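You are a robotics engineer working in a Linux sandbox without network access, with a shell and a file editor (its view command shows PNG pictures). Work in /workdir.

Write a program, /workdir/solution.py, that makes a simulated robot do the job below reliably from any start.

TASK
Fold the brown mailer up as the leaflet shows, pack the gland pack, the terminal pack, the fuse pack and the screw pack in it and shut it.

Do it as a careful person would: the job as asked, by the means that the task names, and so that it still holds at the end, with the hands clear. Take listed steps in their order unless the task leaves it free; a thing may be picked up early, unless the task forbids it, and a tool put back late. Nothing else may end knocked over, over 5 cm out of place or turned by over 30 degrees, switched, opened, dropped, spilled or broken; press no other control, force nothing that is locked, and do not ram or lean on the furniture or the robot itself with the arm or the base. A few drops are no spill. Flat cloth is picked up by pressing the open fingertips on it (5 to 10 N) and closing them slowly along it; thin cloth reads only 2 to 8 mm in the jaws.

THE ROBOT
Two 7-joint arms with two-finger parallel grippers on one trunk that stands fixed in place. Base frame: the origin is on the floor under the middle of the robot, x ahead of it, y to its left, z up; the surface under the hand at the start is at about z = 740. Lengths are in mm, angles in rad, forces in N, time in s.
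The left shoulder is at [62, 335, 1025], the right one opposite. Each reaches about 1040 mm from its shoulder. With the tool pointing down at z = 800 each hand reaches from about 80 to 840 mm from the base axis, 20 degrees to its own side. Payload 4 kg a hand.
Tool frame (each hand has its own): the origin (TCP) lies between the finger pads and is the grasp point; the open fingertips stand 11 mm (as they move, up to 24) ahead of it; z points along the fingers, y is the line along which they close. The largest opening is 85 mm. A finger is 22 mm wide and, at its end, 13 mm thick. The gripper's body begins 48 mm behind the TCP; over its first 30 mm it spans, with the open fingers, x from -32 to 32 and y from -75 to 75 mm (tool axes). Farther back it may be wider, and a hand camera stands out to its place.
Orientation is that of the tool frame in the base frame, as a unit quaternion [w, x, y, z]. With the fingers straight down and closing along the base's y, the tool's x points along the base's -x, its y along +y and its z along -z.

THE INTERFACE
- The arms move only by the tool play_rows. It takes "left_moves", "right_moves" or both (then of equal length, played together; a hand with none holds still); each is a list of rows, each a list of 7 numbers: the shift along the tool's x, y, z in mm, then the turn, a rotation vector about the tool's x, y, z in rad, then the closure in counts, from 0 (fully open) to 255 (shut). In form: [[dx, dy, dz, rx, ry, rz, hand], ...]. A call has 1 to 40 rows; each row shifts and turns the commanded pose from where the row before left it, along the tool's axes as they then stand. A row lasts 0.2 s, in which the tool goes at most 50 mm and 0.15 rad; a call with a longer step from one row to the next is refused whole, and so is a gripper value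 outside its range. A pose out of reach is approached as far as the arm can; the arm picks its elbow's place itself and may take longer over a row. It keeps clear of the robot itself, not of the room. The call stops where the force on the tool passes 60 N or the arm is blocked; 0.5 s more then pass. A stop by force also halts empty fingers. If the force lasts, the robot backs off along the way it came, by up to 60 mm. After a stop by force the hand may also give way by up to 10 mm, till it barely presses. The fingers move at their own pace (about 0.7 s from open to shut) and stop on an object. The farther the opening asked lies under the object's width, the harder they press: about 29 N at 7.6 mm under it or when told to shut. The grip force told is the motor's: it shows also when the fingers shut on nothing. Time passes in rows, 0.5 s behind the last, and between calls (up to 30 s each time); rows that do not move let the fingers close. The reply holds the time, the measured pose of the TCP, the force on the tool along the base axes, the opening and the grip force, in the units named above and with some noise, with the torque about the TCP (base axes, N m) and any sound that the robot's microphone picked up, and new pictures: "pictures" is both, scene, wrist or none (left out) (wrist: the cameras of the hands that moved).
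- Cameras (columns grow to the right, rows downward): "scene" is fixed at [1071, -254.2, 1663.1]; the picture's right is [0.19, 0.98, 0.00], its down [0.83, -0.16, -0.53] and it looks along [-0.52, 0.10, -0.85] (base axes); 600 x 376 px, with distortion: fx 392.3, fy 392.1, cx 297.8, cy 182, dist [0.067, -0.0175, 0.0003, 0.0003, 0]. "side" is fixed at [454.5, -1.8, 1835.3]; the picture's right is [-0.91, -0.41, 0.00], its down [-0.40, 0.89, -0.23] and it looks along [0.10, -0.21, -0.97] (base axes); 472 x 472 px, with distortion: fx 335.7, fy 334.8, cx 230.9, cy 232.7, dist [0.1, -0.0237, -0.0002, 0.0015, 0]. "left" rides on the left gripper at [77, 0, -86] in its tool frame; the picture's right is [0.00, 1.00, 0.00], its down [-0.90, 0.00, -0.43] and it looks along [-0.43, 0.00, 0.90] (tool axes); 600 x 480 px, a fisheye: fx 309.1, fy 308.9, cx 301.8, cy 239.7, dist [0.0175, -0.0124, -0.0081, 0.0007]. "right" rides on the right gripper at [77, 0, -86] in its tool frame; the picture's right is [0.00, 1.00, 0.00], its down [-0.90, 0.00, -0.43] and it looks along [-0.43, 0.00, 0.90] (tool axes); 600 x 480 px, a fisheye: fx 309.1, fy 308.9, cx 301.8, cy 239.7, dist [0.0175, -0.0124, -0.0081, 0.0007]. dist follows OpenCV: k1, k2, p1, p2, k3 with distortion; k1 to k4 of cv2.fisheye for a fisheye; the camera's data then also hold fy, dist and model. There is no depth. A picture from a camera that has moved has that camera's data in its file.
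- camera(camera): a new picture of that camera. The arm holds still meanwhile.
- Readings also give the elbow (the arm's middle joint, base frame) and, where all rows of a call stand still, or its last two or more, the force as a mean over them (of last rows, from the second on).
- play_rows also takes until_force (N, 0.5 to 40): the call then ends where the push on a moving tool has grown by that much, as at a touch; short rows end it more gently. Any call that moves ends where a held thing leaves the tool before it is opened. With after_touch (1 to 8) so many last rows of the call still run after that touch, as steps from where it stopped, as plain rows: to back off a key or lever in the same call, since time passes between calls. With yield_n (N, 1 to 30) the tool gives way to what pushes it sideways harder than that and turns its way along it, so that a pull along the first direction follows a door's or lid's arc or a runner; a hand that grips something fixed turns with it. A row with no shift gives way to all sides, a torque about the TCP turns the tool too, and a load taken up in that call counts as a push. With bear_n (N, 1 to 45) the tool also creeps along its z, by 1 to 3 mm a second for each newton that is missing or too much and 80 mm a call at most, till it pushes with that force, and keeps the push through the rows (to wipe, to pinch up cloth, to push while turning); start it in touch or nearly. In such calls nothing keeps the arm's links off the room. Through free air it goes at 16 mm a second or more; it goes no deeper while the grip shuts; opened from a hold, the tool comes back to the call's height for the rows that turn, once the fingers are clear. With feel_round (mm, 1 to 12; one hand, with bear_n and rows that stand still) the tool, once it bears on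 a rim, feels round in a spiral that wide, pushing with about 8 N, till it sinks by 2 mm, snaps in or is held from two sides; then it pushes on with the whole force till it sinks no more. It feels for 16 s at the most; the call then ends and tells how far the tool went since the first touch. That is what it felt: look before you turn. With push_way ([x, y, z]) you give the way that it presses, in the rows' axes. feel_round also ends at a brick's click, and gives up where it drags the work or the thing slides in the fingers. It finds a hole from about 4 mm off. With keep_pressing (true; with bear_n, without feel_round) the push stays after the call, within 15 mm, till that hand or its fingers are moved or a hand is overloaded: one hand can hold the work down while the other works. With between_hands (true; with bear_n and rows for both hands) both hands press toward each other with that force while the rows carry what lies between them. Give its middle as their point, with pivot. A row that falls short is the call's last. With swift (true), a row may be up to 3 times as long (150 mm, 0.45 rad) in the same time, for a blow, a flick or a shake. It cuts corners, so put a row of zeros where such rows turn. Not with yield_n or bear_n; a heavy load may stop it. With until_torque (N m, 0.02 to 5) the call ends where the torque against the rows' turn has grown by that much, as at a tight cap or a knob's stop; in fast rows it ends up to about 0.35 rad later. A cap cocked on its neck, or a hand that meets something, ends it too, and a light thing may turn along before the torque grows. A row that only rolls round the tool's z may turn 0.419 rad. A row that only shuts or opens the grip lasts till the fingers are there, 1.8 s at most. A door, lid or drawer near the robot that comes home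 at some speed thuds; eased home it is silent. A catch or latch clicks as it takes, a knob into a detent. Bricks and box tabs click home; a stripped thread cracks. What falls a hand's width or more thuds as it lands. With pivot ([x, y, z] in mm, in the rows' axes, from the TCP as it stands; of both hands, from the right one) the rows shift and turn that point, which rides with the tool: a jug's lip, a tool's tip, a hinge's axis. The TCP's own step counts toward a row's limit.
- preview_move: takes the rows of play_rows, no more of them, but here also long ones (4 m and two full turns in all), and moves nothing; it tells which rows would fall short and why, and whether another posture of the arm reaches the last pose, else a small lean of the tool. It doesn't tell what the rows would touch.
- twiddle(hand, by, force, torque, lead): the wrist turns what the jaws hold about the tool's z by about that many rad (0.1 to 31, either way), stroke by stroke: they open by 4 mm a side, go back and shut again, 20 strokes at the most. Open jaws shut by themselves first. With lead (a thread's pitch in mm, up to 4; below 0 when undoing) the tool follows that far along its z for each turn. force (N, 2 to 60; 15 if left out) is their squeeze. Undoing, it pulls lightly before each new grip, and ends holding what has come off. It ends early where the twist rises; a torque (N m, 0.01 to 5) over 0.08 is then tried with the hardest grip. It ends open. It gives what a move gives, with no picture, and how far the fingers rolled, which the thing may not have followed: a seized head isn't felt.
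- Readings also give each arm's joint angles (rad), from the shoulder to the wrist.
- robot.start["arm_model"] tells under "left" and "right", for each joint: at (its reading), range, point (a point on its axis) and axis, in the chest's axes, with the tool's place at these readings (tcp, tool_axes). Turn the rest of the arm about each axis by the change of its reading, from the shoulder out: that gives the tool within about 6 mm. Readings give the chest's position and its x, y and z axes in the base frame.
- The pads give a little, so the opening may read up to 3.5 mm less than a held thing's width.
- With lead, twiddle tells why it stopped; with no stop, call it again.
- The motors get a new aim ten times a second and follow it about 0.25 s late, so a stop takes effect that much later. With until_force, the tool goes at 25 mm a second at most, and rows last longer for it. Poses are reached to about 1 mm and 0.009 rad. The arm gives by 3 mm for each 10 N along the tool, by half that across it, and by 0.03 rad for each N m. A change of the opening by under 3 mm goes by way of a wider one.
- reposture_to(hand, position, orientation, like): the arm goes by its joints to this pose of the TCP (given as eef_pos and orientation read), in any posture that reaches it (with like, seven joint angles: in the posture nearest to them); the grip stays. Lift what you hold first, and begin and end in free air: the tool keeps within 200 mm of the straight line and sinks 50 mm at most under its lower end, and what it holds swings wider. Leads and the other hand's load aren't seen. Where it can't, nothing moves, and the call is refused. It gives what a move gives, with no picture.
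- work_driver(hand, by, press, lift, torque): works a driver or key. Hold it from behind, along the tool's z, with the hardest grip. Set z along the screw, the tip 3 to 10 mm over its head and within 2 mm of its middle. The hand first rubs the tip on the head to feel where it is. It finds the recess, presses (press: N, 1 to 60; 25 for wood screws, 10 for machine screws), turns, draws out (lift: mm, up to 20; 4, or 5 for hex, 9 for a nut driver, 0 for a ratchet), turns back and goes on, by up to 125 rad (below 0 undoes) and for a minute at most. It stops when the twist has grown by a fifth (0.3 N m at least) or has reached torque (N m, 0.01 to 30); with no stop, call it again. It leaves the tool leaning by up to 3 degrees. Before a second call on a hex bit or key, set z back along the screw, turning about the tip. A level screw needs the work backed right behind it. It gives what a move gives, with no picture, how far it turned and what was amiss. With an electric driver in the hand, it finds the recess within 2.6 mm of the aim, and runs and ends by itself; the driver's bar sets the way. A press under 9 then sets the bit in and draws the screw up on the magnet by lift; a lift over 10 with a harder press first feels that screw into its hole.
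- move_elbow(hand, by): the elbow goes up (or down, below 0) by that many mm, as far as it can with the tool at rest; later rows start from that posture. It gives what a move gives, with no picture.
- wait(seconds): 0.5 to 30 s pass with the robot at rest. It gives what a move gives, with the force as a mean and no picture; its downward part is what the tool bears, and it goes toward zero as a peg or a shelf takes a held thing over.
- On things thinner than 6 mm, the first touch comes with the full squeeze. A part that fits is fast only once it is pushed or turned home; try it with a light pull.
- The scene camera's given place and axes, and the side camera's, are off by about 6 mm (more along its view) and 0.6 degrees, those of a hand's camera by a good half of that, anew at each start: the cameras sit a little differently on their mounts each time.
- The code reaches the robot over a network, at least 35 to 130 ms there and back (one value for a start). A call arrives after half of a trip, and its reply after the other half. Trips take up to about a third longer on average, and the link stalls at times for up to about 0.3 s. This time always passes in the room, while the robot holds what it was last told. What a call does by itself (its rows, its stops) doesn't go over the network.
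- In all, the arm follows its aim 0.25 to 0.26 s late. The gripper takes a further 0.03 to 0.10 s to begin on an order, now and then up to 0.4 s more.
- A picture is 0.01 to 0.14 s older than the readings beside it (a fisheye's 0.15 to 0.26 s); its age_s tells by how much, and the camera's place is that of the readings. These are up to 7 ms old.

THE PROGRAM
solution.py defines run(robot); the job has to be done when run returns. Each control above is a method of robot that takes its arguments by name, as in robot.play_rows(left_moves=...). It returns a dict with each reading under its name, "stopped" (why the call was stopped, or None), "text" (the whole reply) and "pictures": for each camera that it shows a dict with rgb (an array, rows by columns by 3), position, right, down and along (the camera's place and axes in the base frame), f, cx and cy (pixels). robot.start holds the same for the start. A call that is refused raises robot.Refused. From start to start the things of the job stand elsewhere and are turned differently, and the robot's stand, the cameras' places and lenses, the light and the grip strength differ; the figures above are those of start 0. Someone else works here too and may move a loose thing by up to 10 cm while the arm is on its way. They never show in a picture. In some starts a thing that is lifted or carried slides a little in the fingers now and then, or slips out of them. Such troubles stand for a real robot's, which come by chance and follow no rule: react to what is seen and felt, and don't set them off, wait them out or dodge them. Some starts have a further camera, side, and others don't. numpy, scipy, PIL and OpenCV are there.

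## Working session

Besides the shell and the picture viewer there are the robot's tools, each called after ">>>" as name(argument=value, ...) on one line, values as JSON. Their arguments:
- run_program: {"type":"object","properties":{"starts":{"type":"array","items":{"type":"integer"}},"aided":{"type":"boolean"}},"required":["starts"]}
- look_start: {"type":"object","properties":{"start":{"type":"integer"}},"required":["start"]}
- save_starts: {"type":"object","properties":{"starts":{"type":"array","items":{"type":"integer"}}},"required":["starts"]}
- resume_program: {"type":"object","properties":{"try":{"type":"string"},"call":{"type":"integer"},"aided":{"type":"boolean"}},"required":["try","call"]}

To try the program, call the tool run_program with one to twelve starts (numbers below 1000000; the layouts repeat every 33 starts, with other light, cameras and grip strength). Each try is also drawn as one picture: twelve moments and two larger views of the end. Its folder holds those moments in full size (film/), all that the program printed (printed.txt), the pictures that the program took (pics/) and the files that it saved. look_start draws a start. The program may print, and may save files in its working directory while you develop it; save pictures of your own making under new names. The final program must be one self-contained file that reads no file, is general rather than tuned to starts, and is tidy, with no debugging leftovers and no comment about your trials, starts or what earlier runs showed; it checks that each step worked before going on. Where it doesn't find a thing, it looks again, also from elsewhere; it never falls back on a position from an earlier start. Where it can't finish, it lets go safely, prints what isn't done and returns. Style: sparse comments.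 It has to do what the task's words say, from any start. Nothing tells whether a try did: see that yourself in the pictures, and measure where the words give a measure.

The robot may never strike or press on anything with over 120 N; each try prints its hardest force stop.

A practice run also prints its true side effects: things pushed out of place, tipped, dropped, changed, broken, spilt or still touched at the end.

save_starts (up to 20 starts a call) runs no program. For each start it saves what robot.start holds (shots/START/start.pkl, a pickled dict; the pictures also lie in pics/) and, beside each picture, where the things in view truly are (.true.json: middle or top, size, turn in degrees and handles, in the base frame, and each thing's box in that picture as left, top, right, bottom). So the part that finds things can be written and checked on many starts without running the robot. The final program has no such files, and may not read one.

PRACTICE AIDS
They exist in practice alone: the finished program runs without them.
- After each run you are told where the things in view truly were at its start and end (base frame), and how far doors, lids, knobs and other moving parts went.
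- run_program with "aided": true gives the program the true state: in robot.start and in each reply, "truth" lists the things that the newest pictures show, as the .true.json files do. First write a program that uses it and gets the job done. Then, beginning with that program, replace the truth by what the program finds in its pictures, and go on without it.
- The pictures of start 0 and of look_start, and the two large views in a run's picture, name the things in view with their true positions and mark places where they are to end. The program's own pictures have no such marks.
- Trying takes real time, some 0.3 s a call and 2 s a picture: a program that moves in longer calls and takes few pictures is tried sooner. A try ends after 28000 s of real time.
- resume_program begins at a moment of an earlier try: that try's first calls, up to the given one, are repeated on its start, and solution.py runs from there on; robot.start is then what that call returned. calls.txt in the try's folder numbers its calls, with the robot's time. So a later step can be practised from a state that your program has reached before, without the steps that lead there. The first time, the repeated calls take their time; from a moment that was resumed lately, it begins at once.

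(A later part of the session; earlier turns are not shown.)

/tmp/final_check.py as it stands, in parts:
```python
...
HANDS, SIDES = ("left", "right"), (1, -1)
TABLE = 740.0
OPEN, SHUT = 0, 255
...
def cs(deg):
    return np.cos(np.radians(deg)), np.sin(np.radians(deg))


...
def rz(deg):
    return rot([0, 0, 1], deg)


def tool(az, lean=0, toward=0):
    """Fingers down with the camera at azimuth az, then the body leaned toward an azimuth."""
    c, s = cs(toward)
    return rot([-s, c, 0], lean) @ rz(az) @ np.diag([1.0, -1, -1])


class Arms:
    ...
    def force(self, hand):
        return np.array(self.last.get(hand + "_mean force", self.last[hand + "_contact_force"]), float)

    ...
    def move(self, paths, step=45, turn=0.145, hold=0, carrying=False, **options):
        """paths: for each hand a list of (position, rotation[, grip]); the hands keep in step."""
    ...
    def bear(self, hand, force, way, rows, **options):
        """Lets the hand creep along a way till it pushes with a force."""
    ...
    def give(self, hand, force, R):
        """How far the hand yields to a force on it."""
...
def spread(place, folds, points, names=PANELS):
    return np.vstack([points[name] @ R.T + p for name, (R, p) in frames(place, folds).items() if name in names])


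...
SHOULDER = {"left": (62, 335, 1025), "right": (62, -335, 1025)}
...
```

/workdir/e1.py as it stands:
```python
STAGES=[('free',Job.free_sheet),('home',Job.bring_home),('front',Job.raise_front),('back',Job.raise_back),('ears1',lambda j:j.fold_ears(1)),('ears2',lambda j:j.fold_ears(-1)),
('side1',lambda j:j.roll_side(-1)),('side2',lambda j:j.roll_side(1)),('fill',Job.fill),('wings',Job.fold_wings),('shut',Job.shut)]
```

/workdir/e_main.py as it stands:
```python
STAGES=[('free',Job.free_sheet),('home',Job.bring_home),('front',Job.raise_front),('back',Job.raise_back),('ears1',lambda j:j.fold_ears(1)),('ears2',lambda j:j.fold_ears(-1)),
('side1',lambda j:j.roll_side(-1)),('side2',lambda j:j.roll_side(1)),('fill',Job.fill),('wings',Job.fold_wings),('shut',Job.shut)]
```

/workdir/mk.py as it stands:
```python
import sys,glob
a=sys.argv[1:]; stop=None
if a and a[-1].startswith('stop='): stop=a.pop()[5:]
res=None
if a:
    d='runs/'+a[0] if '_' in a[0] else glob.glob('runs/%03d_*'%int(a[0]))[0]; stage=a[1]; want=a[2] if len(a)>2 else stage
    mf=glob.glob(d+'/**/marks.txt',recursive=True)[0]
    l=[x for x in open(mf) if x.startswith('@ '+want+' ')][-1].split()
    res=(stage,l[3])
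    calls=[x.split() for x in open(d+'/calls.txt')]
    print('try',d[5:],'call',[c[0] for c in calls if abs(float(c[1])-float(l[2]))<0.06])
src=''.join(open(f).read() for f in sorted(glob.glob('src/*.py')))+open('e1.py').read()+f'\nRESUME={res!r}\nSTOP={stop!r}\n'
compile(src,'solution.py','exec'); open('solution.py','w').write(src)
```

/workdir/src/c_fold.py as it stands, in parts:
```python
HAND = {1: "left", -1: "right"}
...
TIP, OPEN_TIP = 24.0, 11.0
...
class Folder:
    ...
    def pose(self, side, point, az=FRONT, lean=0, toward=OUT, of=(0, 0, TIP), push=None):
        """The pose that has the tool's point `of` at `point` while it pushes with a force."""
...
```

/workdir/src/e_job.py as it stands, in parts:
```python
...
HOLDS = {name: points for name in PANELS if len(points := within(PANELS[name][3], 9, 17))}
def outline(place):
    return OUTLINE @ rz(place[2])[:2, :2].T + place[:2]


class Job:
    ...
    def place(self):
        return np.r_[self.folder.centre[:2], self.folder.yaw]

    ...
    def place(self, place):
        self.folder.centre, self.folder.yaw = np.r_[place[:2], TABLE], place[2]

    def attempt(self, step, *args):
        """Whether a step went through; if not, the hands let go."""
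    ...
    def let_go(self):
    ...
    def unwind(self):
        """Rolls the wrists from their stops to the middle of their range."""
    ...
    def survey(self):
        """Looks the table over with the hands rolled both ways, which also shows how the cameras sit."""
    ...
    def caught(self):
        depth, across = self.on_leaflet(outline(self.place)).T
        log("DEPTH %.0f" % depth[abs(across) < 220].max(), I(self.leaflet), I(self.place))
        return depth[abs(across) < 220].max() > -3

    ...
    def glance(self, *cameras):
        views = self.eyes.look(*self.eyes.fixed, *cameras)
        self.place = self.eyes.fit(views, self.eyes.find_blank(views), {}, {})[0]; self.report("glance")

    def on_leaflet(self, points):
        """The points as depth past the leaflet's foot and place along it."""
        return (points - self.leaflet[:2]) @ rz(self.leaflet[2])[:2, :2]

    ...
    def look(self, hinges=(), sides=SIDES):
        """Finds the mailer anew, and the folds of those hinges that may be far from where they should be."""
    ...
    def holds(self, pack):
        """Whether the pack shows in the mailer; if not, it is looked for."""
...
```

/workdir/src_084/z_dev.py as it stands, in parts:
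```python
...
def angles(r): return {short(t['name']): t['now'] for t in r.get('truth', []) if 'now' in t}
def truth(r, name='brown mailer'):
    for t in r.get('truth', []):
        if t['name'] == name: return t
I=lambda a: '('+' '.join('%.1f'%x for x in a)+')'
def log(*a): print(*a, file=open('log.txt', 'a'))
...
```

View /tmp/a.png

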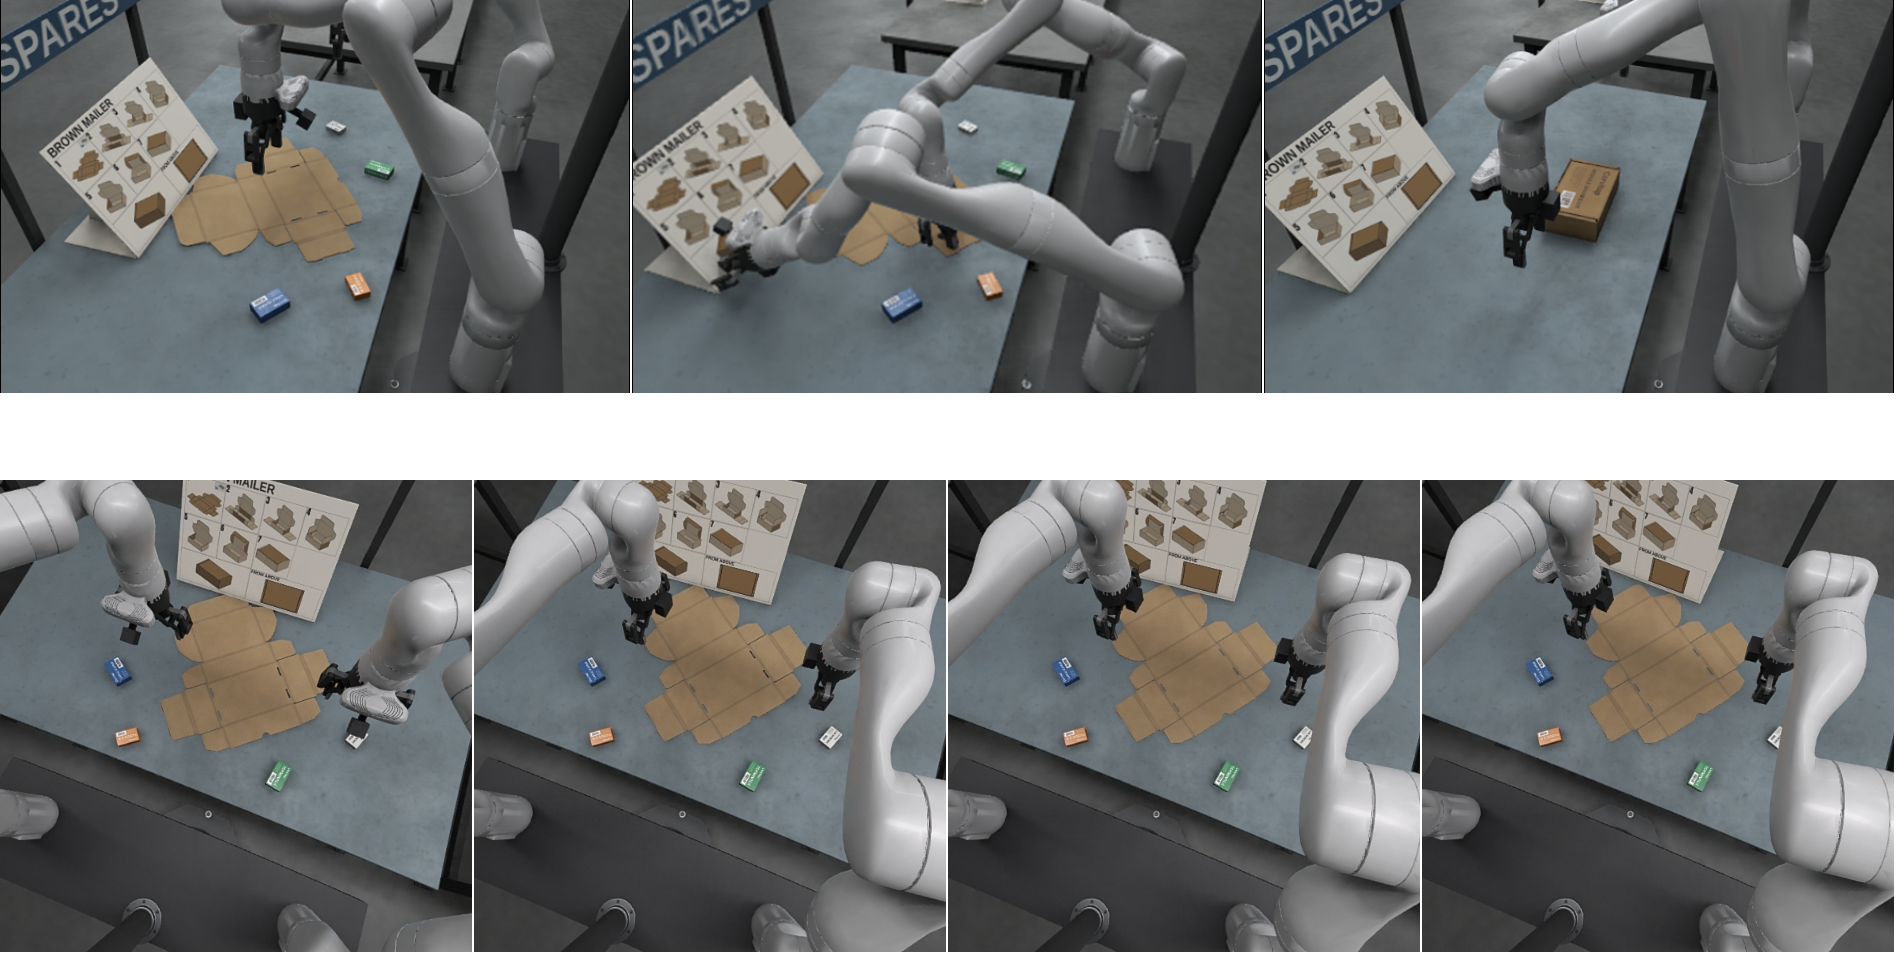

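```bash
cd /workdir
cat > e_tilt.py <<'E'
def tilt(self, height, forces, press=40, ecc=0):
    arms=self.arms
    def wrist(side, points, azimuth, length):
        return np.linalg.norm(points + length * np.transpose(cs(azimuth)) - SHOULDER[HAND[side]][:2], axis=-1)
    def plan():
        rim=self.on_leaflet(outline(self.place)); rim=rim[(abs(rim[:,1])<215)]; rim=rim[rim[:,0]>max(min(0,rim[:,0].max()-6),min(6,rim[:,0].max()-6))]
        mid=np.clip(np.average(rim[:,1],weights=np.maximum(rim[:,0],1))+ecc,-190,190); heading=self.leaflet[2]; Q=rz(heading)[:2,:2]
        C=self.leaflet[:2]+Q[:,1]*mid; holds=spread(self.place,{},HOLDS,HOLDS)[:,:2]; d,t=((holds-C)@Q).T
        side=1 if C[1]-0.3*(C[0]-62)*np.tan(np.radians(heading))<0 else -1
        cost=abs(t-side*10)+abs(d+250)*0.5+1000*(d>-215)+1000*(wrist(side,holds,heading+side*45,85)>705)
        return side,holds[cost.argmin()],C,mid,heading
    side,hold,C,mid,heading=plan(); holder,pusher=HAND[side],HAND[-side]
    way,left=rz(heading)[:,0],rz(heading)[:,1]
    def holding(height, force=(0, 0, 0)):
        R = tool(heading + side * 50, 16, heading + side * 45)
        return np.r_[hold, TABLE + height] - R @ (11, 0, TIP) + arms.give(holder, np.array(force), R), R, SHUT
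    def pushing(t, by, up=0):
        R = tool(heading + side * 25, 64, heading + 180 + side * 30)
        return np.r_[C, TABLE + height+up] + (by+0.7*height) * way + t * left - R[:, 2] * TIP, R, SHUT
    arms.move({holder: [holding(110)], pusher: [(np.array([540.0, C[1] - side * 250, 980]), tool(0), OPEN)]}, hold=1)
    x, y, yaw = self.place
    self.glance(*HANDS)
    hold, C = (self.place[:2] + rz(self.place[2] - yaw)[:2, :2] @ (point - (x, y)) for point in (hold, C))
    arms.go(holder, holding(15))
    arms.go(holder, holding(4, (0, 0, -10)), step=10)
    arms.bear(holder, press, (0, 0, -1), 5, keep_pressing=True); log('TILT',side,I(hold),I(C),'mid %.0f h %.0f'%(mid,height))
    arms.go(pusher, pushing(-side*60, -90, 40), pushing(0,-40))
    for k,want in enumerate(forces):
        arms.bear(pusher, want, way + (0, 0, 0.1), 5)
        at=way@(arms.pose(pusher)[0]-pushing(0,0)[0]); m=truth(arms.last)
        log('%d at %.0f z%.0f'%(want,at,arms.pose(pusher)[0][2]),I(arms.force(pusher)),I(arms.force(holder)),m and (m['centre'],m['yaw'],m['tilt']),' '.join('%s=%.0f' % kv for kv in sorted(angles(arms.last).items()) if abs(kv[1]) > 1.5))
        if k%3==2: self.eyes.look('scene')
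        if at>125: break
    arms.go(pusher,pushing(0,-30),step=10)
    self.let_go()
def go(j):
    if j.caught(): j.attempt(tilt,j,130,(8,8,12,16,20,25,30,34,38,38,38,38)); j.survey()
def first(j): j.unwind(); j.survey()
STAGES=[('free',first),('go',go)]
E
cp e_tilt.py e1.py; python3 mk.py; cp e_main.py e1.py
```

```text
(no output)
```

>>> run_program(starts=[1,6,27,28], aided=true)

```text
start 1: the program ran to its end; ended at 52 s after 33 calls; force stops 1, the hardest at 60 N; side effects: none; picture: runs/090_start1/film.png
truly, at the start (base frame, mm): brown mailer middle [579.0, -134.0, 742.0], turned 13.0 degrees; gland pack middle [462.0, 239.0, 751.0], turned 145.0 degrees; brown mailer inside top [578.0, -130.0, 743.0], turned 13.0 degrees; terminal pack middle [451.0, -379.0, 750.0], turned -73.0 degrees; fuse pack middle [423.0, 353.0, 749.0], turned -137.0 degrees; screw pack middle [493.0, -502.0, 749.0], turned 114.0 degrees; brown mailer left lid wing middle [423.0, 25.0, 742.0], turned to 0.1 degrees (shut 90.0, open 0.0); brown mailer lid middle [536.0, 51.0, 742.0], turned to 0.0 degrees (shut 90.0, open 0.0); brown mailer tuck flap middle [515.0, 138.0, 742.0], turned to 0.0 degrees (shut 90.0, open 0.0); brown mailer left front ear middle [475.0, -255.0, 742.0], turned to -0.2 degrees (shut 90.0, open 0.0); brown mailer left back ear middle [432.0, -72.0, 742.0], turned to 0.1 degrees (shut 90.0, open 0.0); brown mailer back wall middle [557.0, -41.0, 742.0], turned to 0.1 degrees (shut 90.0, open 0.0); brown mailer left outer wall middle [448.0, -165.0, 742.0], turned to -0.0 degrees (shut 90.0, open 0.0); brown mailer left wall top middle [414.0, -173.0, 742.0], turned to 0.1 degrees (shut 90.0, open 0.0); brown mailer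 left inner wall middle [380.0, -181.0, 742.0], turned to 0.1 degrees (shut 90.0, open 0.0); brown mailer front wall middle [601.0, -227.0, 742.0], turned to -0.3 degrees (shut 90.0, open 0.0)
truly, at the end (base frame, mm): brown mailer middle [602.0, -145.0, 742.0], turned 16.0 degrees; gland pack middle [462.0, 239.0, 751.0], turned 145.0 degrees; brown mailer inside top [601.0, -142.0, 743.0], turned 16.0 degrees; terminal pack middle [451.0, -379.0, 750.0], turned -73.0 degrees; fuse pack middle [423.0, 353.0, 749.0], turned -137.0 degrees; screw pack middle [493.0, -502.0, 749.0], turned 114.0 degrees; brown mailer tuck flap middle [523.0, 123.0, 741.0], turned to 0.0 degrees (shut 90.0, open 0.0); brown mailer left front ear middle [505.0, -272.0, 742.0], turned to -0.2 degrees (shut 90.0, open 0.0); brown mailer lid middle [548.0, 36.0, 741.0], turned to -0.0 degrees (shut 90.0, open 0.0); brown mailer front wall middle [629.0, -237.0, 742.0], turned to -0.3 degrees (shut 90.0, open 0.0); brown mailer right lid wing middle [659.0, 70.0, 742.0], turned to 0.4 degrees (shut 90.0, open 0.0); brown mailer left outer wall middle [472.0, -184.0, 742.0], turned to -0.0 degrees (shut 90.0, open 0.0); brown mailer left wall top middle [439.0, -193.0, 742.0], turned to 0.1 degrees (shut 90.0, open 0.0); brown mailer left lid wing middle [437.0, 5.0, 742.0], turned to 0.2 degrees (shut 90.0, open 0.0); brown mailer back wall middle [575.0, -54.0, 742.0], turned to 0.2 degrees (shut 90.0, open 0.0); brown mailer left inner wall middle [406.0, -203.0, 742.0], turned to 0.1 degrees (shut 90.0, open 0.0)
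truly, parts that move: brown mailer left lid wing turns from 90 (shut) to 0 (open) degrees: 0.1 at the start, 0.1 to 0.2 on the way, 0.2 at the end; brown mailer lid turns from 90 (shut) to 0 (open) degrees: 0 at the start, -0.1 to 0 on the way, -0 at the end; brown mailer tuck flap turns from 90 (shut) to 0 (open) degrees: 0 at the start, 0 to 0 on the way, 0 at the end; brown mailer left front ear turns from 90 (shut) to 0 (open) degrees: -0.2 at the start, -0.2 to 0.1 on the way, -0.2 at the end; brown mailer left back ear turns from 90 (shut) to 0 (open) degrees: 0.1 at the start, 0.1 to 0.4 on the way, 0.4 at the end; brown mailer back wall turns from 90 (shut) to 0 (open) degrees: 0.1 at the start, 0.1 to 0.3 on the way, 0.2 at the end; brown mailer left outer wall turns from 90 (shut) to 0 (open) degrees: -0 at the start, -0.1 to 0.1 on the way, -0 at the end; brown mailer left wall top turns from 90 (shut) to 0 (open) degrees: 0.1 at the start, 0.1 to 0.1 on the way, 0.1 at the end
AGAIN stopped in row 5 (left hand): the force on the tool passed its limit at 60 N (the readings are from afte t35
reached go

start 6: the program ran to its end; ended at 71 s after 46 calls; force stops 1, the hardest at 60 N; side effects: none; picture: runs/090_start6/film.png
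truly, at the start (base frame, mm): brown mailer middle [611.0, 115.0, 743.0], turned -126.0 degrees; gland pack middle [426.0, 230.0, 751.0], turned -89.0 degrees; brown mailer inside top [614.0, 112.0, 745.0], turned -126.0 degrees; terminal pack middle [630.0, -135.0, 750.0], turned -121.0 degrees; fuse pack middle [439.0, 482.0, 749.0], turned -76.0 degrees; screw pack middle [445.0, -126.0, 749.0], turned 70.0 degrees; brown mailer right inner wall middle [492.0, -51.0, 742.0], turned to 0.1 degrees (shut 90.0, open 0.0); brown mailer right wall top middle [512.0, -24.0, 742.0], turned to 0.2 degrees (shut 90.0, open 0.0); brown mailer right outer wall middle [533.0, 5.0, 742.0], turned to 0.8 degrees (shut 90.0, open 0.0); brown mailer right front ear middle [460.0, 65.0, 742.0], turned to 0.9 degrees (shut 90.0, open 0.0); brown mailer right back ear middle [613.0, -45.0, 742.0], turned to 1.0 degrees (shut 90.0, open 0.0); brown mailer front wall middle [534.0, 170.0, 743.0], turned to 0.0 degrees (shut 90.0, open 0.0); brown mailer left front ear middle [609.0, 274.0, 745.0], turned to -0.4 degrees (shut 90.0, open 0.0); brown mailer right lid wing middle [699.0, -90.0, 742.0], turned to 1.1 degrees (shut 90.0, open 0.0); brown mailer back wall middle [689.0, 59.0, 743.0], turned to -0.1 degrees (shut 90.0, open 0.0); brown mailer left outer wall middle [690.0, 224.0, 745.0], turned to -0.7 degrees (shut 90.0, open 0.0)
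truly, at the end (base frame, mm): brown mailer middle [638.0, 75.0, 743.0], turned -103.0 degrees; gland pack middle [426.0, 230.0, 751.0], turned -89.0 degrees; brown mailer inside top [642.0, 74.0, 744.0], turned -103.0 degrees; terminal pack middle [734.0, -160.0, 750.0], turned -76.0 degrees; fuse pack middle [439.0, 482.0, 749.0], turned -76.0 degrees; screw pack middle [436.0, -147.0, 749.0], turned 71.0 degrees; brown mailer right inner wall middle [590.0, -124.0, 742.0], turned to 0.0 degrees (shut 90.0, open 0.0); brown mailer left front ear middle [576.0, 222.0, 744.0], turned to 0.1 degrees (shut 90.0, open 0.0); brown mailer right wall top middle [598.0, -90.0, 742.0], turned to 0.0 degrees (shut 90.0, open 0.0); brown mailer right outer wall middle [606.0, -56.0, 742.0], turned to 0.6 degrees (shut 90.0, open 0.0); brown mailer right front ear middle [516.0, -28.0, 742.0], turned to 0.6 degrees (shut 90.0, open 0.0); brown mailer left wall top middle [677.0, 240.0, 743.0], turned to -0.1 degrees (shut 90.0, open 0.0); brown mailer left inner wall middle [685.0, 274.0, 743.0], turned to 0.0 degrees (shut 90.0, open 0.0); brown mailer left outer wall middle [669.0, 206.0, 743.0], turned to -0.7 degrees (shut 90.0, open 0.0); brown mailer right back ear middle [699.0, -72.0, 742.0], turned to 0.8 degrees (shut 90.0, open 0.0); brown mailer front wall middle [545.0, 97.0, 743.0], turned to 0.4 degrees (shut 90.0, open 0.0)
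truly, parts that move: brown mailer right inner wall turns from 90 (shut) to 0 (open) degrees: 0.1 at the start, 0 to 0.3 on the way, 0 at the end; brown mailer right wall top turns from 90 (shut) to 0 (open) degrees: 0.2 at the start, 0 to 0.3 on the way, 0 at the end; brown mailer right outer wall turns from 90 (shut) to 0 (open) degrees: 0.8 at the start, 0.2 to 0.9 on the way, 0.6 at the end; brown mailer right front ear turns from 90 (shut) to 0 (open) degrees: 0.9 at the start, 0.5 to 0.9 on the way, 0.6 at the end; brown mailer right back ear turns from 90 (shut) to 0 (open) degrees: 1 at the start, 0.7 to 1.6 on the way, 0.8 at the end; brown mailer front wall turns from 90 (shut) to 0 (open) degrees: 0 at the start, 0 to 0.5 on the way, 0.4 at the end; brown mailer left front ear turns from 90 (shut) to 0 (open) degrees: -0.4 at the start, -0.4 to 0.2 on the way, 0.1 at the end; brown mailer right lid wing turns from 90 (shut) to 0 (open) degrees: 1.1 at the start, 0.6 to 1.1 on the way, 0.6 at the end
AGAIN stopped in row 5 (left hand): the force on the tool passed its limit at 60 N (the readings are from afte t50
reached go

start 27: the program ran to its end; ended at 62 s after 39 calls; force stops 1, the hardest at 60 N; side effects: none; picture: runs/090_start27/film.png
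truly, at the start (base frame, mm): brown mailer middle [547.0, -57.0, 743.0], turned -90.0 degrees; gland pack middle [604.0, 294.0, 751.0], turned 175.0 degrees; brown mailer inside top [551.0, -57.0, 745.0], turned -90.0 degrees; terminal pack middle [488.0, -362.0, 750.0], turned -124.0 degrees; fuse pack middle [445.0, 258.0, 749.0], turned 66.0 degrees; screw pack middle [406.0, -283.0, 749.0], turned -104.0 degrees; brown mailer right outer wall middle [548.0, -192.0, 744.0], turned to -0.6 degrees (shut 90.0, open 0.0); brown mailer right wall top middle [548.0, -227.0, 744.0], turned to -0.0 degrees (shut 90.0, open 0.0); brown mailer right front ear middle [453.0, -186.0, 743.0], turned to -0.0 degrees (shut 90.0, open 0.0); brown mailer right inner wall middle [548.0, -261.0, 743.0], turned to -0.0 degrees (shut 90.0, open 0.0); brown mailer right back ear middle [642.0, -185.0, 745.0], turned to -0.0 degrees (shut 90.0, open 0.0); brown mailer front wall middle [452.0, -57.0, 742.0], turned to 0.0 degrees (shut 90.0, open 0.0); brown mailer left front ear middle [452.0, 71.0, 742.0], turned to 0.3 degrees (shut 90.0, open 0.0); brown mailer back wall middle [643.0, -56.0, 744.0], turned to -0.0 degrees (shut 90.0, open 0.0); brown mailer left inner wall middle [546.0, 147.0, 742.0], turned to 0.0 degrees (shut 90.0, open 0.0); brown mailer left wall top middle [546.0, 113.0, 742.0], turned to 0.0 degrees (shut 90.0, open 0.0)
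truly, at the end (base frame, mm): brown mailer middle [549.0, -58.0, 741.0], turned -90.0 degrees; gland pack middle [604.0, 294.0, 751.0], turned 175.0 degrees; brown mailer inside top [553.0, -58.0, 743.0], turned -90.0 degrees; terminal pack middle [488.0, -362.0, 750.0], turned -124.0 degrees; fuse pack middle [445.0, 258.0, 749.0], turned 66.0 degrees; screw pack middle [406.0, -283.0, 749.0], turned -104.0 degrees; brown mailer right inner wall middle [550.0, -262.0, 743.0], turned to -0.1 degrees (shut 90.0, open 0.0); brown mailer right wall top middle [550.0, -228.0, 742.0], turned to -0.1 degrees (shut 90.0, open 0.0); brown mailer left inner wall middle [548.0, 146.0, 742.0], turned to -0.0 degrees (shut 90.0, open 0.0); brown mailer left wall top middle [548.0, 112.0, 742.0], turned to -0.1 degrees (shut 90.0, open 0.0); brown mailer right outer wall middle [550.0, -193.0, 742.0], turned to 0.7 degrees (shut 90.0, open 0.0); brown mailer left outer wall middle [548.0, 77.0, 742.0], turned to 0.4 degrees (shut 90.0, open 0.0); brown mailer right front ear middle [456.0, -187.0, 743.0], turned to 1.0 degrees (shut 90.0, open 0.0); brown mailer left front ear middle [454.0, 70.0, 742.0], turned to 0.3 degrees (shut 90.0, open 0.0); brown mailer right back ear middle [644.0, -186.0, 742.0], turned to 0.0 degrees (shut 90.0, open 0.0); brown mailer left back ear middle [643.0, 71.0, 742.0], turned to 0.1 degrees (shut 90.0, open 0.0)
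truly, parts that move: brown mailer right outer wall turns from 90 (shut) to 0 (open) degrees: -0.6 at the start, -0.6 to 0.7 on the way, 0.7 at the end; brown mailer right wall top turns from 90 (shut) to 0 (open) degrees: -0 at the start, -0.1 to -0 on the way, -0.1 at the end; brown mailer right front ear turns from 90 (shut) to 0 (open) degrees: -0 at the start, -0 to 1 on the way, 1 at the end; brown mailer right inner wall turns from 90 (shut) to 0 (open) degrees: -0 at the start, -0.1 to -0 on the way, -0.1 at the end; brown mailer right back ear turns from 90 (shut) to 0 (open) degrees: -0 at the start, -0 to -0 on the way, 0 at the end; brown mailer front wall turns from 90 (shut) to 0 (open) degrees: 0 at the start, 0 to 1.3 on the way, 1 at the end; brown mailer left front ear turns from 90 (shut) to 0 (open) degrees: 0.3 at the start, 0.2 to 0.3 on the way, 0.3 at the end; brown mailer back wall turns from 90 (shut) to 0 (open) degrees: -0 at the start, -1 to 9.5 on the way, -0 at the end
AGAIN stopped in row 2 (left hand): the force on the tool passed its limit at 60 N (the readings are from afte t42
reached go

start 28: the program ran to its end; ended at 80 s after 53 calls; force stops 0; side effects: none; picture: runs/090_start28/film.png
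truly, at the start (base frame, mm): brown mailer middle [580.0, -213.0, 741.0], turned -112.0 degrees; gland pack middle [395.0, 201.0, 751.0], turned 164.0 degrees; brown mailer inside top [583.0, -215.0, 743.0], turned -112.0 degrees; terminal pack middle [368.0, -247.0, 750.0], turned 45.0 degrees; fuse pack middle [465.0, 38.0, 749.0], turned 68.0 degrees; screw pack middle [345.0, -162.0, 749.0], turned 96.0 degrees; brown mailer right front ear middle [444.0, -297.0, 742.0], turned to 0.0 degrees (shut 90.0, open 0.0); brown mailer right outer wall middle [529.0, -338.0, 742.0], turned to 0.0 degrees (shut 90.0, open 0.0); brown mailer right wall top middle [515.0, -371.0, 742.0], turned to 0.0 degrees (shut 90.0, open 0.0); brown mailer right inner wall middle [502.0, -402.0, 742.0], turned to 0.0 degrees (shut 90.0, open 0.0); brown mailer front wall middle [491.0, -177.0, 742.0], turned to 0.0 degrees (shut 90.0, open 0.0); brown mailer right back ear middle [618.0, -368.0, 742.0], turned to -0.0 degrees (shut 90.0, open 0.0); brown mailer left front ear middle [541.0, -59.0, 742.0], turned to -0.0 degrees (shut 90.0, open 0.0); brown mailer back wall middle [668.0, -249.0, 742.0], turned to 0.6 degrees (shut 90.0, open 0.0); brown mailer left inner wall middle [657.0, -24.0, 742.0], turned to -0.0 degrees (shut 90.0, open 0.0); brown mailer left wall top middle [644.0, -56.0, 742.0], turned to -0.0 degrees (shut 90.0, open 0.0)
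truly, at the end (base frame, mm): brown mailer middle [694.0, -156.0, 742.0], turned -125.0 degrees; gland pack middle [395.0, 201.0, 751.0], turned 164.0 degrees; brown mailer inside top [697.0, -158.0, 743.0], turned -125.0 degrees; terminal pack middle [368.0, -247.0, 750.0], turned 45.0 degrees; fuse pack middle [465.0, 38.0, 749.0], turned 68.0 degrees; screw pack middle [345.0, -162.0, 749.0], turned 96.0 degrees; brown mailer right wall top middle [597.0, -296.0, 742.0], turned to 0.0 degrees (shut 90.0, open 0.0); brown mailer right inner wall middle [578.0, -324.0, 742.0], turned to -0.0 degrees (shut 90.0, open 0.0); brown mailer right outer wall middle [617.0, -267.0, 742.0], turned to 0.0 degrees (shut 90.0, open 0.0); brown mailer right front ear middle [543.0, -208.0, 742.0], turned to 0.3 degrees (shut 90.0, open 0.0); brown mailer right back ear middle [698.0, -315.0, 742.0], turned to 0.1 degrees (shut 90.0, open 0.0); brown mailer left front ear middle [689.0, 3.0, 742.0], turned to 0.1 degrees (shut 90.0, open 0.0); brown mailer front wall middle [616.0, -102.0, 742.0], turned to 0.1 degrees (shut 90.0, open 0.0); brown mailer back wall middle [773.0, -210.0, 742.0], turned to 0.1 degrees (shut 90.0, open 0.0); brown mailer right lid wing middle [785.0, -359.0, 744.0], turned to -0.0 degrees (shut 90.0, open 0.0); brown mailer left outer wall middle [771.0, -45.0, 742.0], turned to -0.0 degrees (shut 90.0, open 0.0)
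truly, parts that move: brown mailer right front ear turns from 90 (shut) to 0 (open) degrees: 0 at the start, 0 to 0.4 on the way, 0.3 at the end; brown mailer right outer wall turns from 90 (shut) to 0 (open) degrees: 0 at the start, 0 to 2.2 on the way, 0 at the end; brown mailer right wall top turns from 90 (shut) to 0 (open) degrees: 0 at the start, 0 to 0 on the way, 0 at the end; brown mailer right inner wall turns from 90 (shut) to 0 (open) degrees: 0 at the start, 0 to 0 on the way, -0 at the end; brown mailer front wall turns from 90 (shut) to 0 (open) degrees: 0 at the start, 0 to 12.5 on the way, 0.1 at the end; brown mailer right back ear turns from 90 (shut) to 0 (open) degrees: -0 at the start, -0 to 0.1 on the way, 0.1 at the end; brown mailer left front ear turns from 90 (shut) to 0 (open) degrees: -0 at the start, -0 to 0.1 on the way, 0.1 at the end; brown mailer back wall turns from 90 (shut) to 0 (open) degrees: 0.6 at the start, 0 to 8.8 on the way, 0.1 at the end
reached go
```

```bash
cd /workdir; for r in runs/090_*; do echo == $r; cut -c1-200 $(find $r -name log.txt) | grep -v '^SPOT\|^ROOM\|^SEE\|^--' | head -34; done
```

```text
== runs/090_start1
DEPTH 43 (776.6 -18.8 9.0) (596.0 -138.0 16.0)
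DEPTH 41 (776.6 -18.8 9.0) (594.1 -136.7 14.8)
AGAIN stopped in row 5 (left hand): the force on the tool passed its limit at 60 N (the readings are from after the stop); the commanded pose is now the measured one t35 rOW=1 | 597,-142,742 y15 t0 | 
DEPTH 43 (785.4 -28.5 7.8) (602.0 -144.0 16.0)
== runs/090_start27
DEPTH 65 (787.0 -90.0 1.8) (542.0 -60.0 272.0)
DEPTH 66 (787.0 -90.0 1.8) (542.5 -57.2 270.4)
TILT 1 (533.9 -46.2) (782.4 -50.4) mid 37 h 130
8 at -26 z883 (-0.9 -0.1 -0.3) (-10.0 8.2 39.8) ([544.0, -59.0, 741.0], -89.0, 0) B=6 L=-7
8 at -21 z884 (-4.7 -0.1 0.5) (-8.4 7.2 39.0) ([546.0, -59.0, 741.0], -89.0, 0) B=10 L=-13
AGAIN stopped in row 2 (left hand): the force on the tool passed its limit at 60 N (the readings are from after the stop); the commanded pose is now the measured one t42 F=1 L=1 rFE=1 | 549,-58,741 y-
DEPTH 58 (800.4 -87.8 0.0) (548.0 -60.0 272.0)
== runs/090_start28
DEPTH 10 (807.5 6.0 9.8) (584.0 -216.0 248.0)
DEPTH 8 (807.5 6.0 9.8) (581.7 -214.5 247.7)
TILT 1 (547.5 -188.7) (839.9 -175.1) mid -186 h 130
8 at -28 z885 (-2.2 -0.6 1.0) (-8.4 9.6 38.5) ([583.0, -216.0, 741.0], -112.0, 0) B=2 lLW=2
8 at -26 z886 (-5.7 -2.0 2.6) (-5.8 7.2 38.0) ([585.0, -217.0, 741.0], -112.0, 0) B=2 lLW=2
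12 at -22 z887 (-8.5 -2.4 4.1) (-3.1 5.6 37.7) ([587.0, -218.0, 741.0], -112.0, 0) B=3 lLW=2
16 at -16 z889 (-11.5 -2.4 6.1) (1.5 3.2 37.4) ([591.0, -219.0, 741.0], -112.0, 0) B=4 lLW=3
20 at -9 z892 (-15.2 -3.2 8.2) (6.7 -0.1 37.5) ([595.0, -220.0, 741.0], -112.0, 0) B=6 lLW=4
25 at -2 z894 (-19.6 -3.0 10.8) (11.8 -1.7 37.4) ([600.0, -220.0, 742.0], -112.0, 0) B=7 lLW=5
30 at 6 z898 (-24.2 -3.9 13.3) (15.7 -2.4 38.0) ([605.0, -220.0, 742.0], -112.0, 0) B=9 lLW=6
34 at 17 z901 (-26.3 -3.6 15.2) (16.4 -1.3 39.1) ([611.0, -220.0, 744.0], -112.0, 3) B=7 F=3 lLW=7
38 at 30 z907 (-28.3 -3.5 17.9) (14.5 -0.7 40.0) ([618.0, -221.0, 749.0], -111.0, 7) B=4 F=7 lLW=7
38 at 42 z912 (-29.6 -3.4 20.4) (13.1 -0.5 39.4) ([626.0, -222.0, 753.0], -111.0, 10) B=2 F=10 lLW=7 lOW=2 rOW=2
38 at 53 z916 (-30.8 -3.7 22.3) (15.7 -2.0 38.4) ([633.0, -222.0, 755.0], -112.0, 13) F=12 lLW=8 lOW=2 rOW=2
38 at 62 z916 (-31.7 -3.0 23.3) (16.5 -0.7 38.8) ([641.0, -222.0, 755.0], -112.0, 12) F=12 lLW=8 lOW=2 rOW=2
DEPTH 21 (884.4 16.5 17.2) (698.0 -162.0 236.0)
== runs/090_start6
DEPTH 24 (856.4 54.0 7.8) (584.0 96.0 240.0)
DEPTH 26 (856.4 54.0 7.8) (583.7 87.4 241.7)
TILT 1 (625.9 -13.0) (859.1 17.2) mid -46 h 130
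8 at -25 z889 (-2.0 -0.6 1.2) (-2.2 3.3 39.4) ([573.0, 81.0, 742.0], -116.0, 0) L=3 T=-3 rBE=2
8 at -22 z890 (-5.6 -2.1 4.2) (-0.2 2.2 39.3) ([575.0, 82.0, 742.0], -117.0, 0) L=3 T=-3 rBE=2
12 at -17 z892 (-8.9 -3.0 4.9) (1.4 2.2 38.8) ([577.0, 82.0, 742.0], -117.0, 0) L=4 T=-4 rBE=2
16 at -10 z893 (-11.2 -3.9 6.1) (2.9 2.6 38.8) ([580.0, 83.0, 742.0], -117.0, 0) L=5 T=-5
20 at -1 z895 (-13.2 -4.1 7.1) (5.2 2.9 39.7) ([585.0, 83.0, 742.0], -117.0, 0) L=6 T=-6
25 at 12 z898 (-15.6 -4.1 8.3) (7.0 2.9 39.6) ([593.0, 84.0, 742.0], -117.0, 0) L=7 T=-7
30 at 30 z903 (-17.8 -3.9 10.2) (11.0 2.7 38.8) ([611.0, 86.0, 742.0], -117.0, 0) L=8
AGAIN stopped in row 5 (left hand): the force on the tool passed its limit at 60 N (the readings are from after the stop); the commanded pose is now the measured one t50  | 635,76,742 y-104 t0 | (69.5
DEPTH 43 (913.9 54.0 14.0) (638.0 78.0 256.0)
```

```bash
cd /workdir/lm && python3 -c "import mujoco; print(mujoco.__version__)"; nproc; cat a.py | head -30; timeout 300 python3 model.py | cut -c1-330
```

```text
3.10.0
2
from model import *
for kw in [dict(mesh=me,up=up,tb=tb,z0=z0) for me in ('few','all') for up,tb,z0 in ((1,3,0),(1,2,0),(1,3,1.5),(.5,1.5,0),(1.5,3,3))]:
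    print(kw)
    row=[]
    for lay in LAY:
        m,d=build(lay,**kw); mujoco.mj_forward(m,d); d0=depth(d); mujoco.mj_step(m,d,1000); a=pose(d,'base'); mujoco.mj_step(m,d,1500)
        N=sum(float(x.split('N')[0]) for v in contacts(m,d).values() for x in v)
        row.append('%d:d%.0f z%.1f/%.1f v%.1f N%.0f'%(lay,depth(d),a[2],pose(d,'leaf')[2],np.linalg.norm((pose(d,'base')-a)[:2])/3,N))
    print('   ',' | '.join(row))
{}
2 depth 19>17 z 0.2 leaf z 2.9 drift [-0. -0.  0.] {'plate/tuck': ['2N@-0.2 z-1.0', '2N@-0.2 z-1.0'], 'face/tuck': ['0N@-0.0 z-1.0']}
6 depth 26>23 z 0.1 leaf z 3.0 drift [-0.  0. -0.] {'plate/tuck': ['2N@-0.2 z-1.0', '2N@-0.2 z-1.0'], 'plate/wing_-1': ['0N@-0.0 z-1.0'], 'face/wing_-1': ['0N@-0.0 z-1.0', '0N@-0.0 z-1.0']}
17 depth 51>47 z 0.2 leaf z 3.2 drift [-0. -0.  0.] {'plate/tuck': ['5N@-0.3 z-1.0'], 'plate/wing_1': ['0N@-0.0 z-1.0']}
1 depth 36>35 z 0.0 leaf z 3.1 drift [-0.01  0.01 -0.  ] {'plate/inner_1': ['2N@-0.3 z-1.0', '2N@-0.3 z-1.0']}
27 depth 68>66 z 0.0 leaf z 4.0 drift [-0. -0.  0.] {'plate/tuck': ['3N@-0.2 z-1.0', '3N@-0.2 z-1.0']}
28 depth 10>10 z 0.0 leaf z 2.9 drift [-0.  0. -0.] {'plate/wing_-1': ['2N@-0.1 z-1.0', '2N@-0.1 z-1.0'], 'face/wing_-1': ['1N@-0.1 z-1.0', '1N@-0.1 z-1.0']}
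30 depth 51>50 z 0.2 leaf z 3.3 drift [-0.02  0.01 -0.  ] {'plate/tuck': ['2N@-0.2 z-1.0', '4N@-0.2 z-1.0']}
23 depth 57>53 z 2.4 leaf z 6.9 drift [ 0.81 -0.56 -0.03] {'lid/plate': ['308N@-2.8 z-1.0', '381N@-2.8 z-1.0', '182N@-1.6 z-1.0'], 'lid/face': ['530N@-3.3 z1.0', '466N@-3.3 z1.0'], 'plate/tuck': ['186N@-2.8 z1.0', '165N@-2.8 z1.0'], 'face/tuck': ['186N@-3.4 z-1.0', '207N@-3.4 z-1.0'], 'plate/wing_1': ['167N@-2.8 z1.0'], 'face/wi
{'mesh': 'few'}
2 depth 19>15 z 0.1 leaf z 2.8 drift [-0. -0.  0.] {'tuck/plate': ['0N@-0.0 z1.0', '3N@-0.3 z1.0'], 'tuck/face': ['1N@-0.1 z1.0']}
6 depth 26>25 z 0.1 leaf z 3.0 drift [-0.  0. -0.] {'tuck/plate': ['4N@-0.3 z1.0'], 'plate/wing_-1': ['1N@-0.1 z-1.0'], 'face/wing_-1': ['0N@-0.0 z-1.0', '0N@-0.0 z-1.0']}
17 depth 51>-195 z -0.1 leaf z -0.0 drift [-44.64  10.5   -6.47] {}
1 depth 36>35 z 0.0 leaf z 3.0 drift [-0. -0. -0.] {'inner_1/plate': ['3N@-0.3 z1.0', '2N@-0.2 z1.0']}
27 depth 68>68 z 0.0 leaf z 3.8 drift [-0.  0. -0.] {'tuck/plate': ['4N@-0.3 z1.0', '2N@-0.2 z1.0']}
28 depth 10>10 z 0.0 leaf z 2.9 drift [-0.  0.  0.] {'plate/wing_-1': ['2N@-0.1 z-1.0'], 'face/wing_-1': ['1N@-0.1 z-1.0', '1N@-0.1 z-1.0']}
30 depth 51>47 z 0.1 leaf z 3.2 drift [-0.  0. -0.] {'tuck/plate': ['1N@-0.0 z1.0', '5N@-0.3 z1.0']}
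23 depth 57>54 z 2.4 leaf z 8.8 drift [-0.61 -0.13 -0.05] {'lid/plate': ['469N@-2.8 z-1.0', '376N@-2.8 z-1.0', '171N@-1.0 z-1.0'], 'lid/face': ['389N@-3.4 z1.0', '471N@-3.4 z1.0'], 'tuck/plate': ['162N@-2.8 z-1.0', '182N@-3.1 z-1.0', '89N@-1.3 z-1.0'], 'tuck/face': ['203N@-3.4 z1.0', '183N@-3.1 z1.0'], 'plate/wing_1': ['1N@-3.0 
{'mesh': 'every', 'multi': 'disable'}
2 depth 19>18 z 0.1 leaf z 2.8 drift [-0. -0.  0.] {'plate/tuck': ['3N@-0.2 z-1.0'], 'face/tuck': ['1N@-0.1 z-1.0']}
6 depth 26>25 z 0.1 leaf z 3.0 drift [-0.  0. -0.] {'plate/tuck': ['3N@-0.2 z-1.0'], 'face/tuck': ['0N@-0.0 z-1.0'], 'plate/wing_-1': ['1N@-0.1 z-1.0'], 'face/wing_-1': ['0N@-0.0 z-1.0']}
17 depth 51>50 z 0.2 leaf z 3.2 drift [-0. -0.  0.] {'plate/tuck': ['5N@-0.3 z-1.0'], 'plate/wing_1': ['0N@-0.0 z-1.0']}
1 depth 36>35 z 0.0 leaf z 2.9 drift [ 0.01 -0.07  0.  ] {'plate/inner_1': ['4N@-0.4 z-1.0'], 'face/inner_1': ['1N@-0.1 z-1.0']}
27 depth 68>213 z 0.3 leaf z 39.2 drift [ 30.9  -17.67   3.07] {'plate/lid': ['7N@-2.5 z-1.0'], 'plate/tuck': ['77N@-3.7 z1.0'], 'plate/wing_1': ['74N@-0.5 z-1.0'], 'plate/wing_-1': ['0N@-0.8 z-1.0']}
28 depth 10>10 z 0.0 leaf z 2.9 drift [-0. -0. -0.] {'plate/wing_-1': ['3N@-0.2 z-1.0'], 'face/wing_-1': ['2N@-0.1 z-1.0']}
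30 depth 51>49 z 0.2 leaf z 3.1 drift [-0.  0. -0.] {'plate/tuck': ['5N@-0.4 z-1.0'], 'face/tuck': ['0N@-0.0 z-1.0']}
23 depth 57>57 z 0.2 leaf z 3.4 drift [-0. -0.  0.] {'plate/tuck': ['5N@-0.3 z-1.0'], 'plate/wing_1': ['1N@-0.1 z-1.0']}
```

```bash
cd /workdir; python3 mk.py
```

```text
(no output)
```

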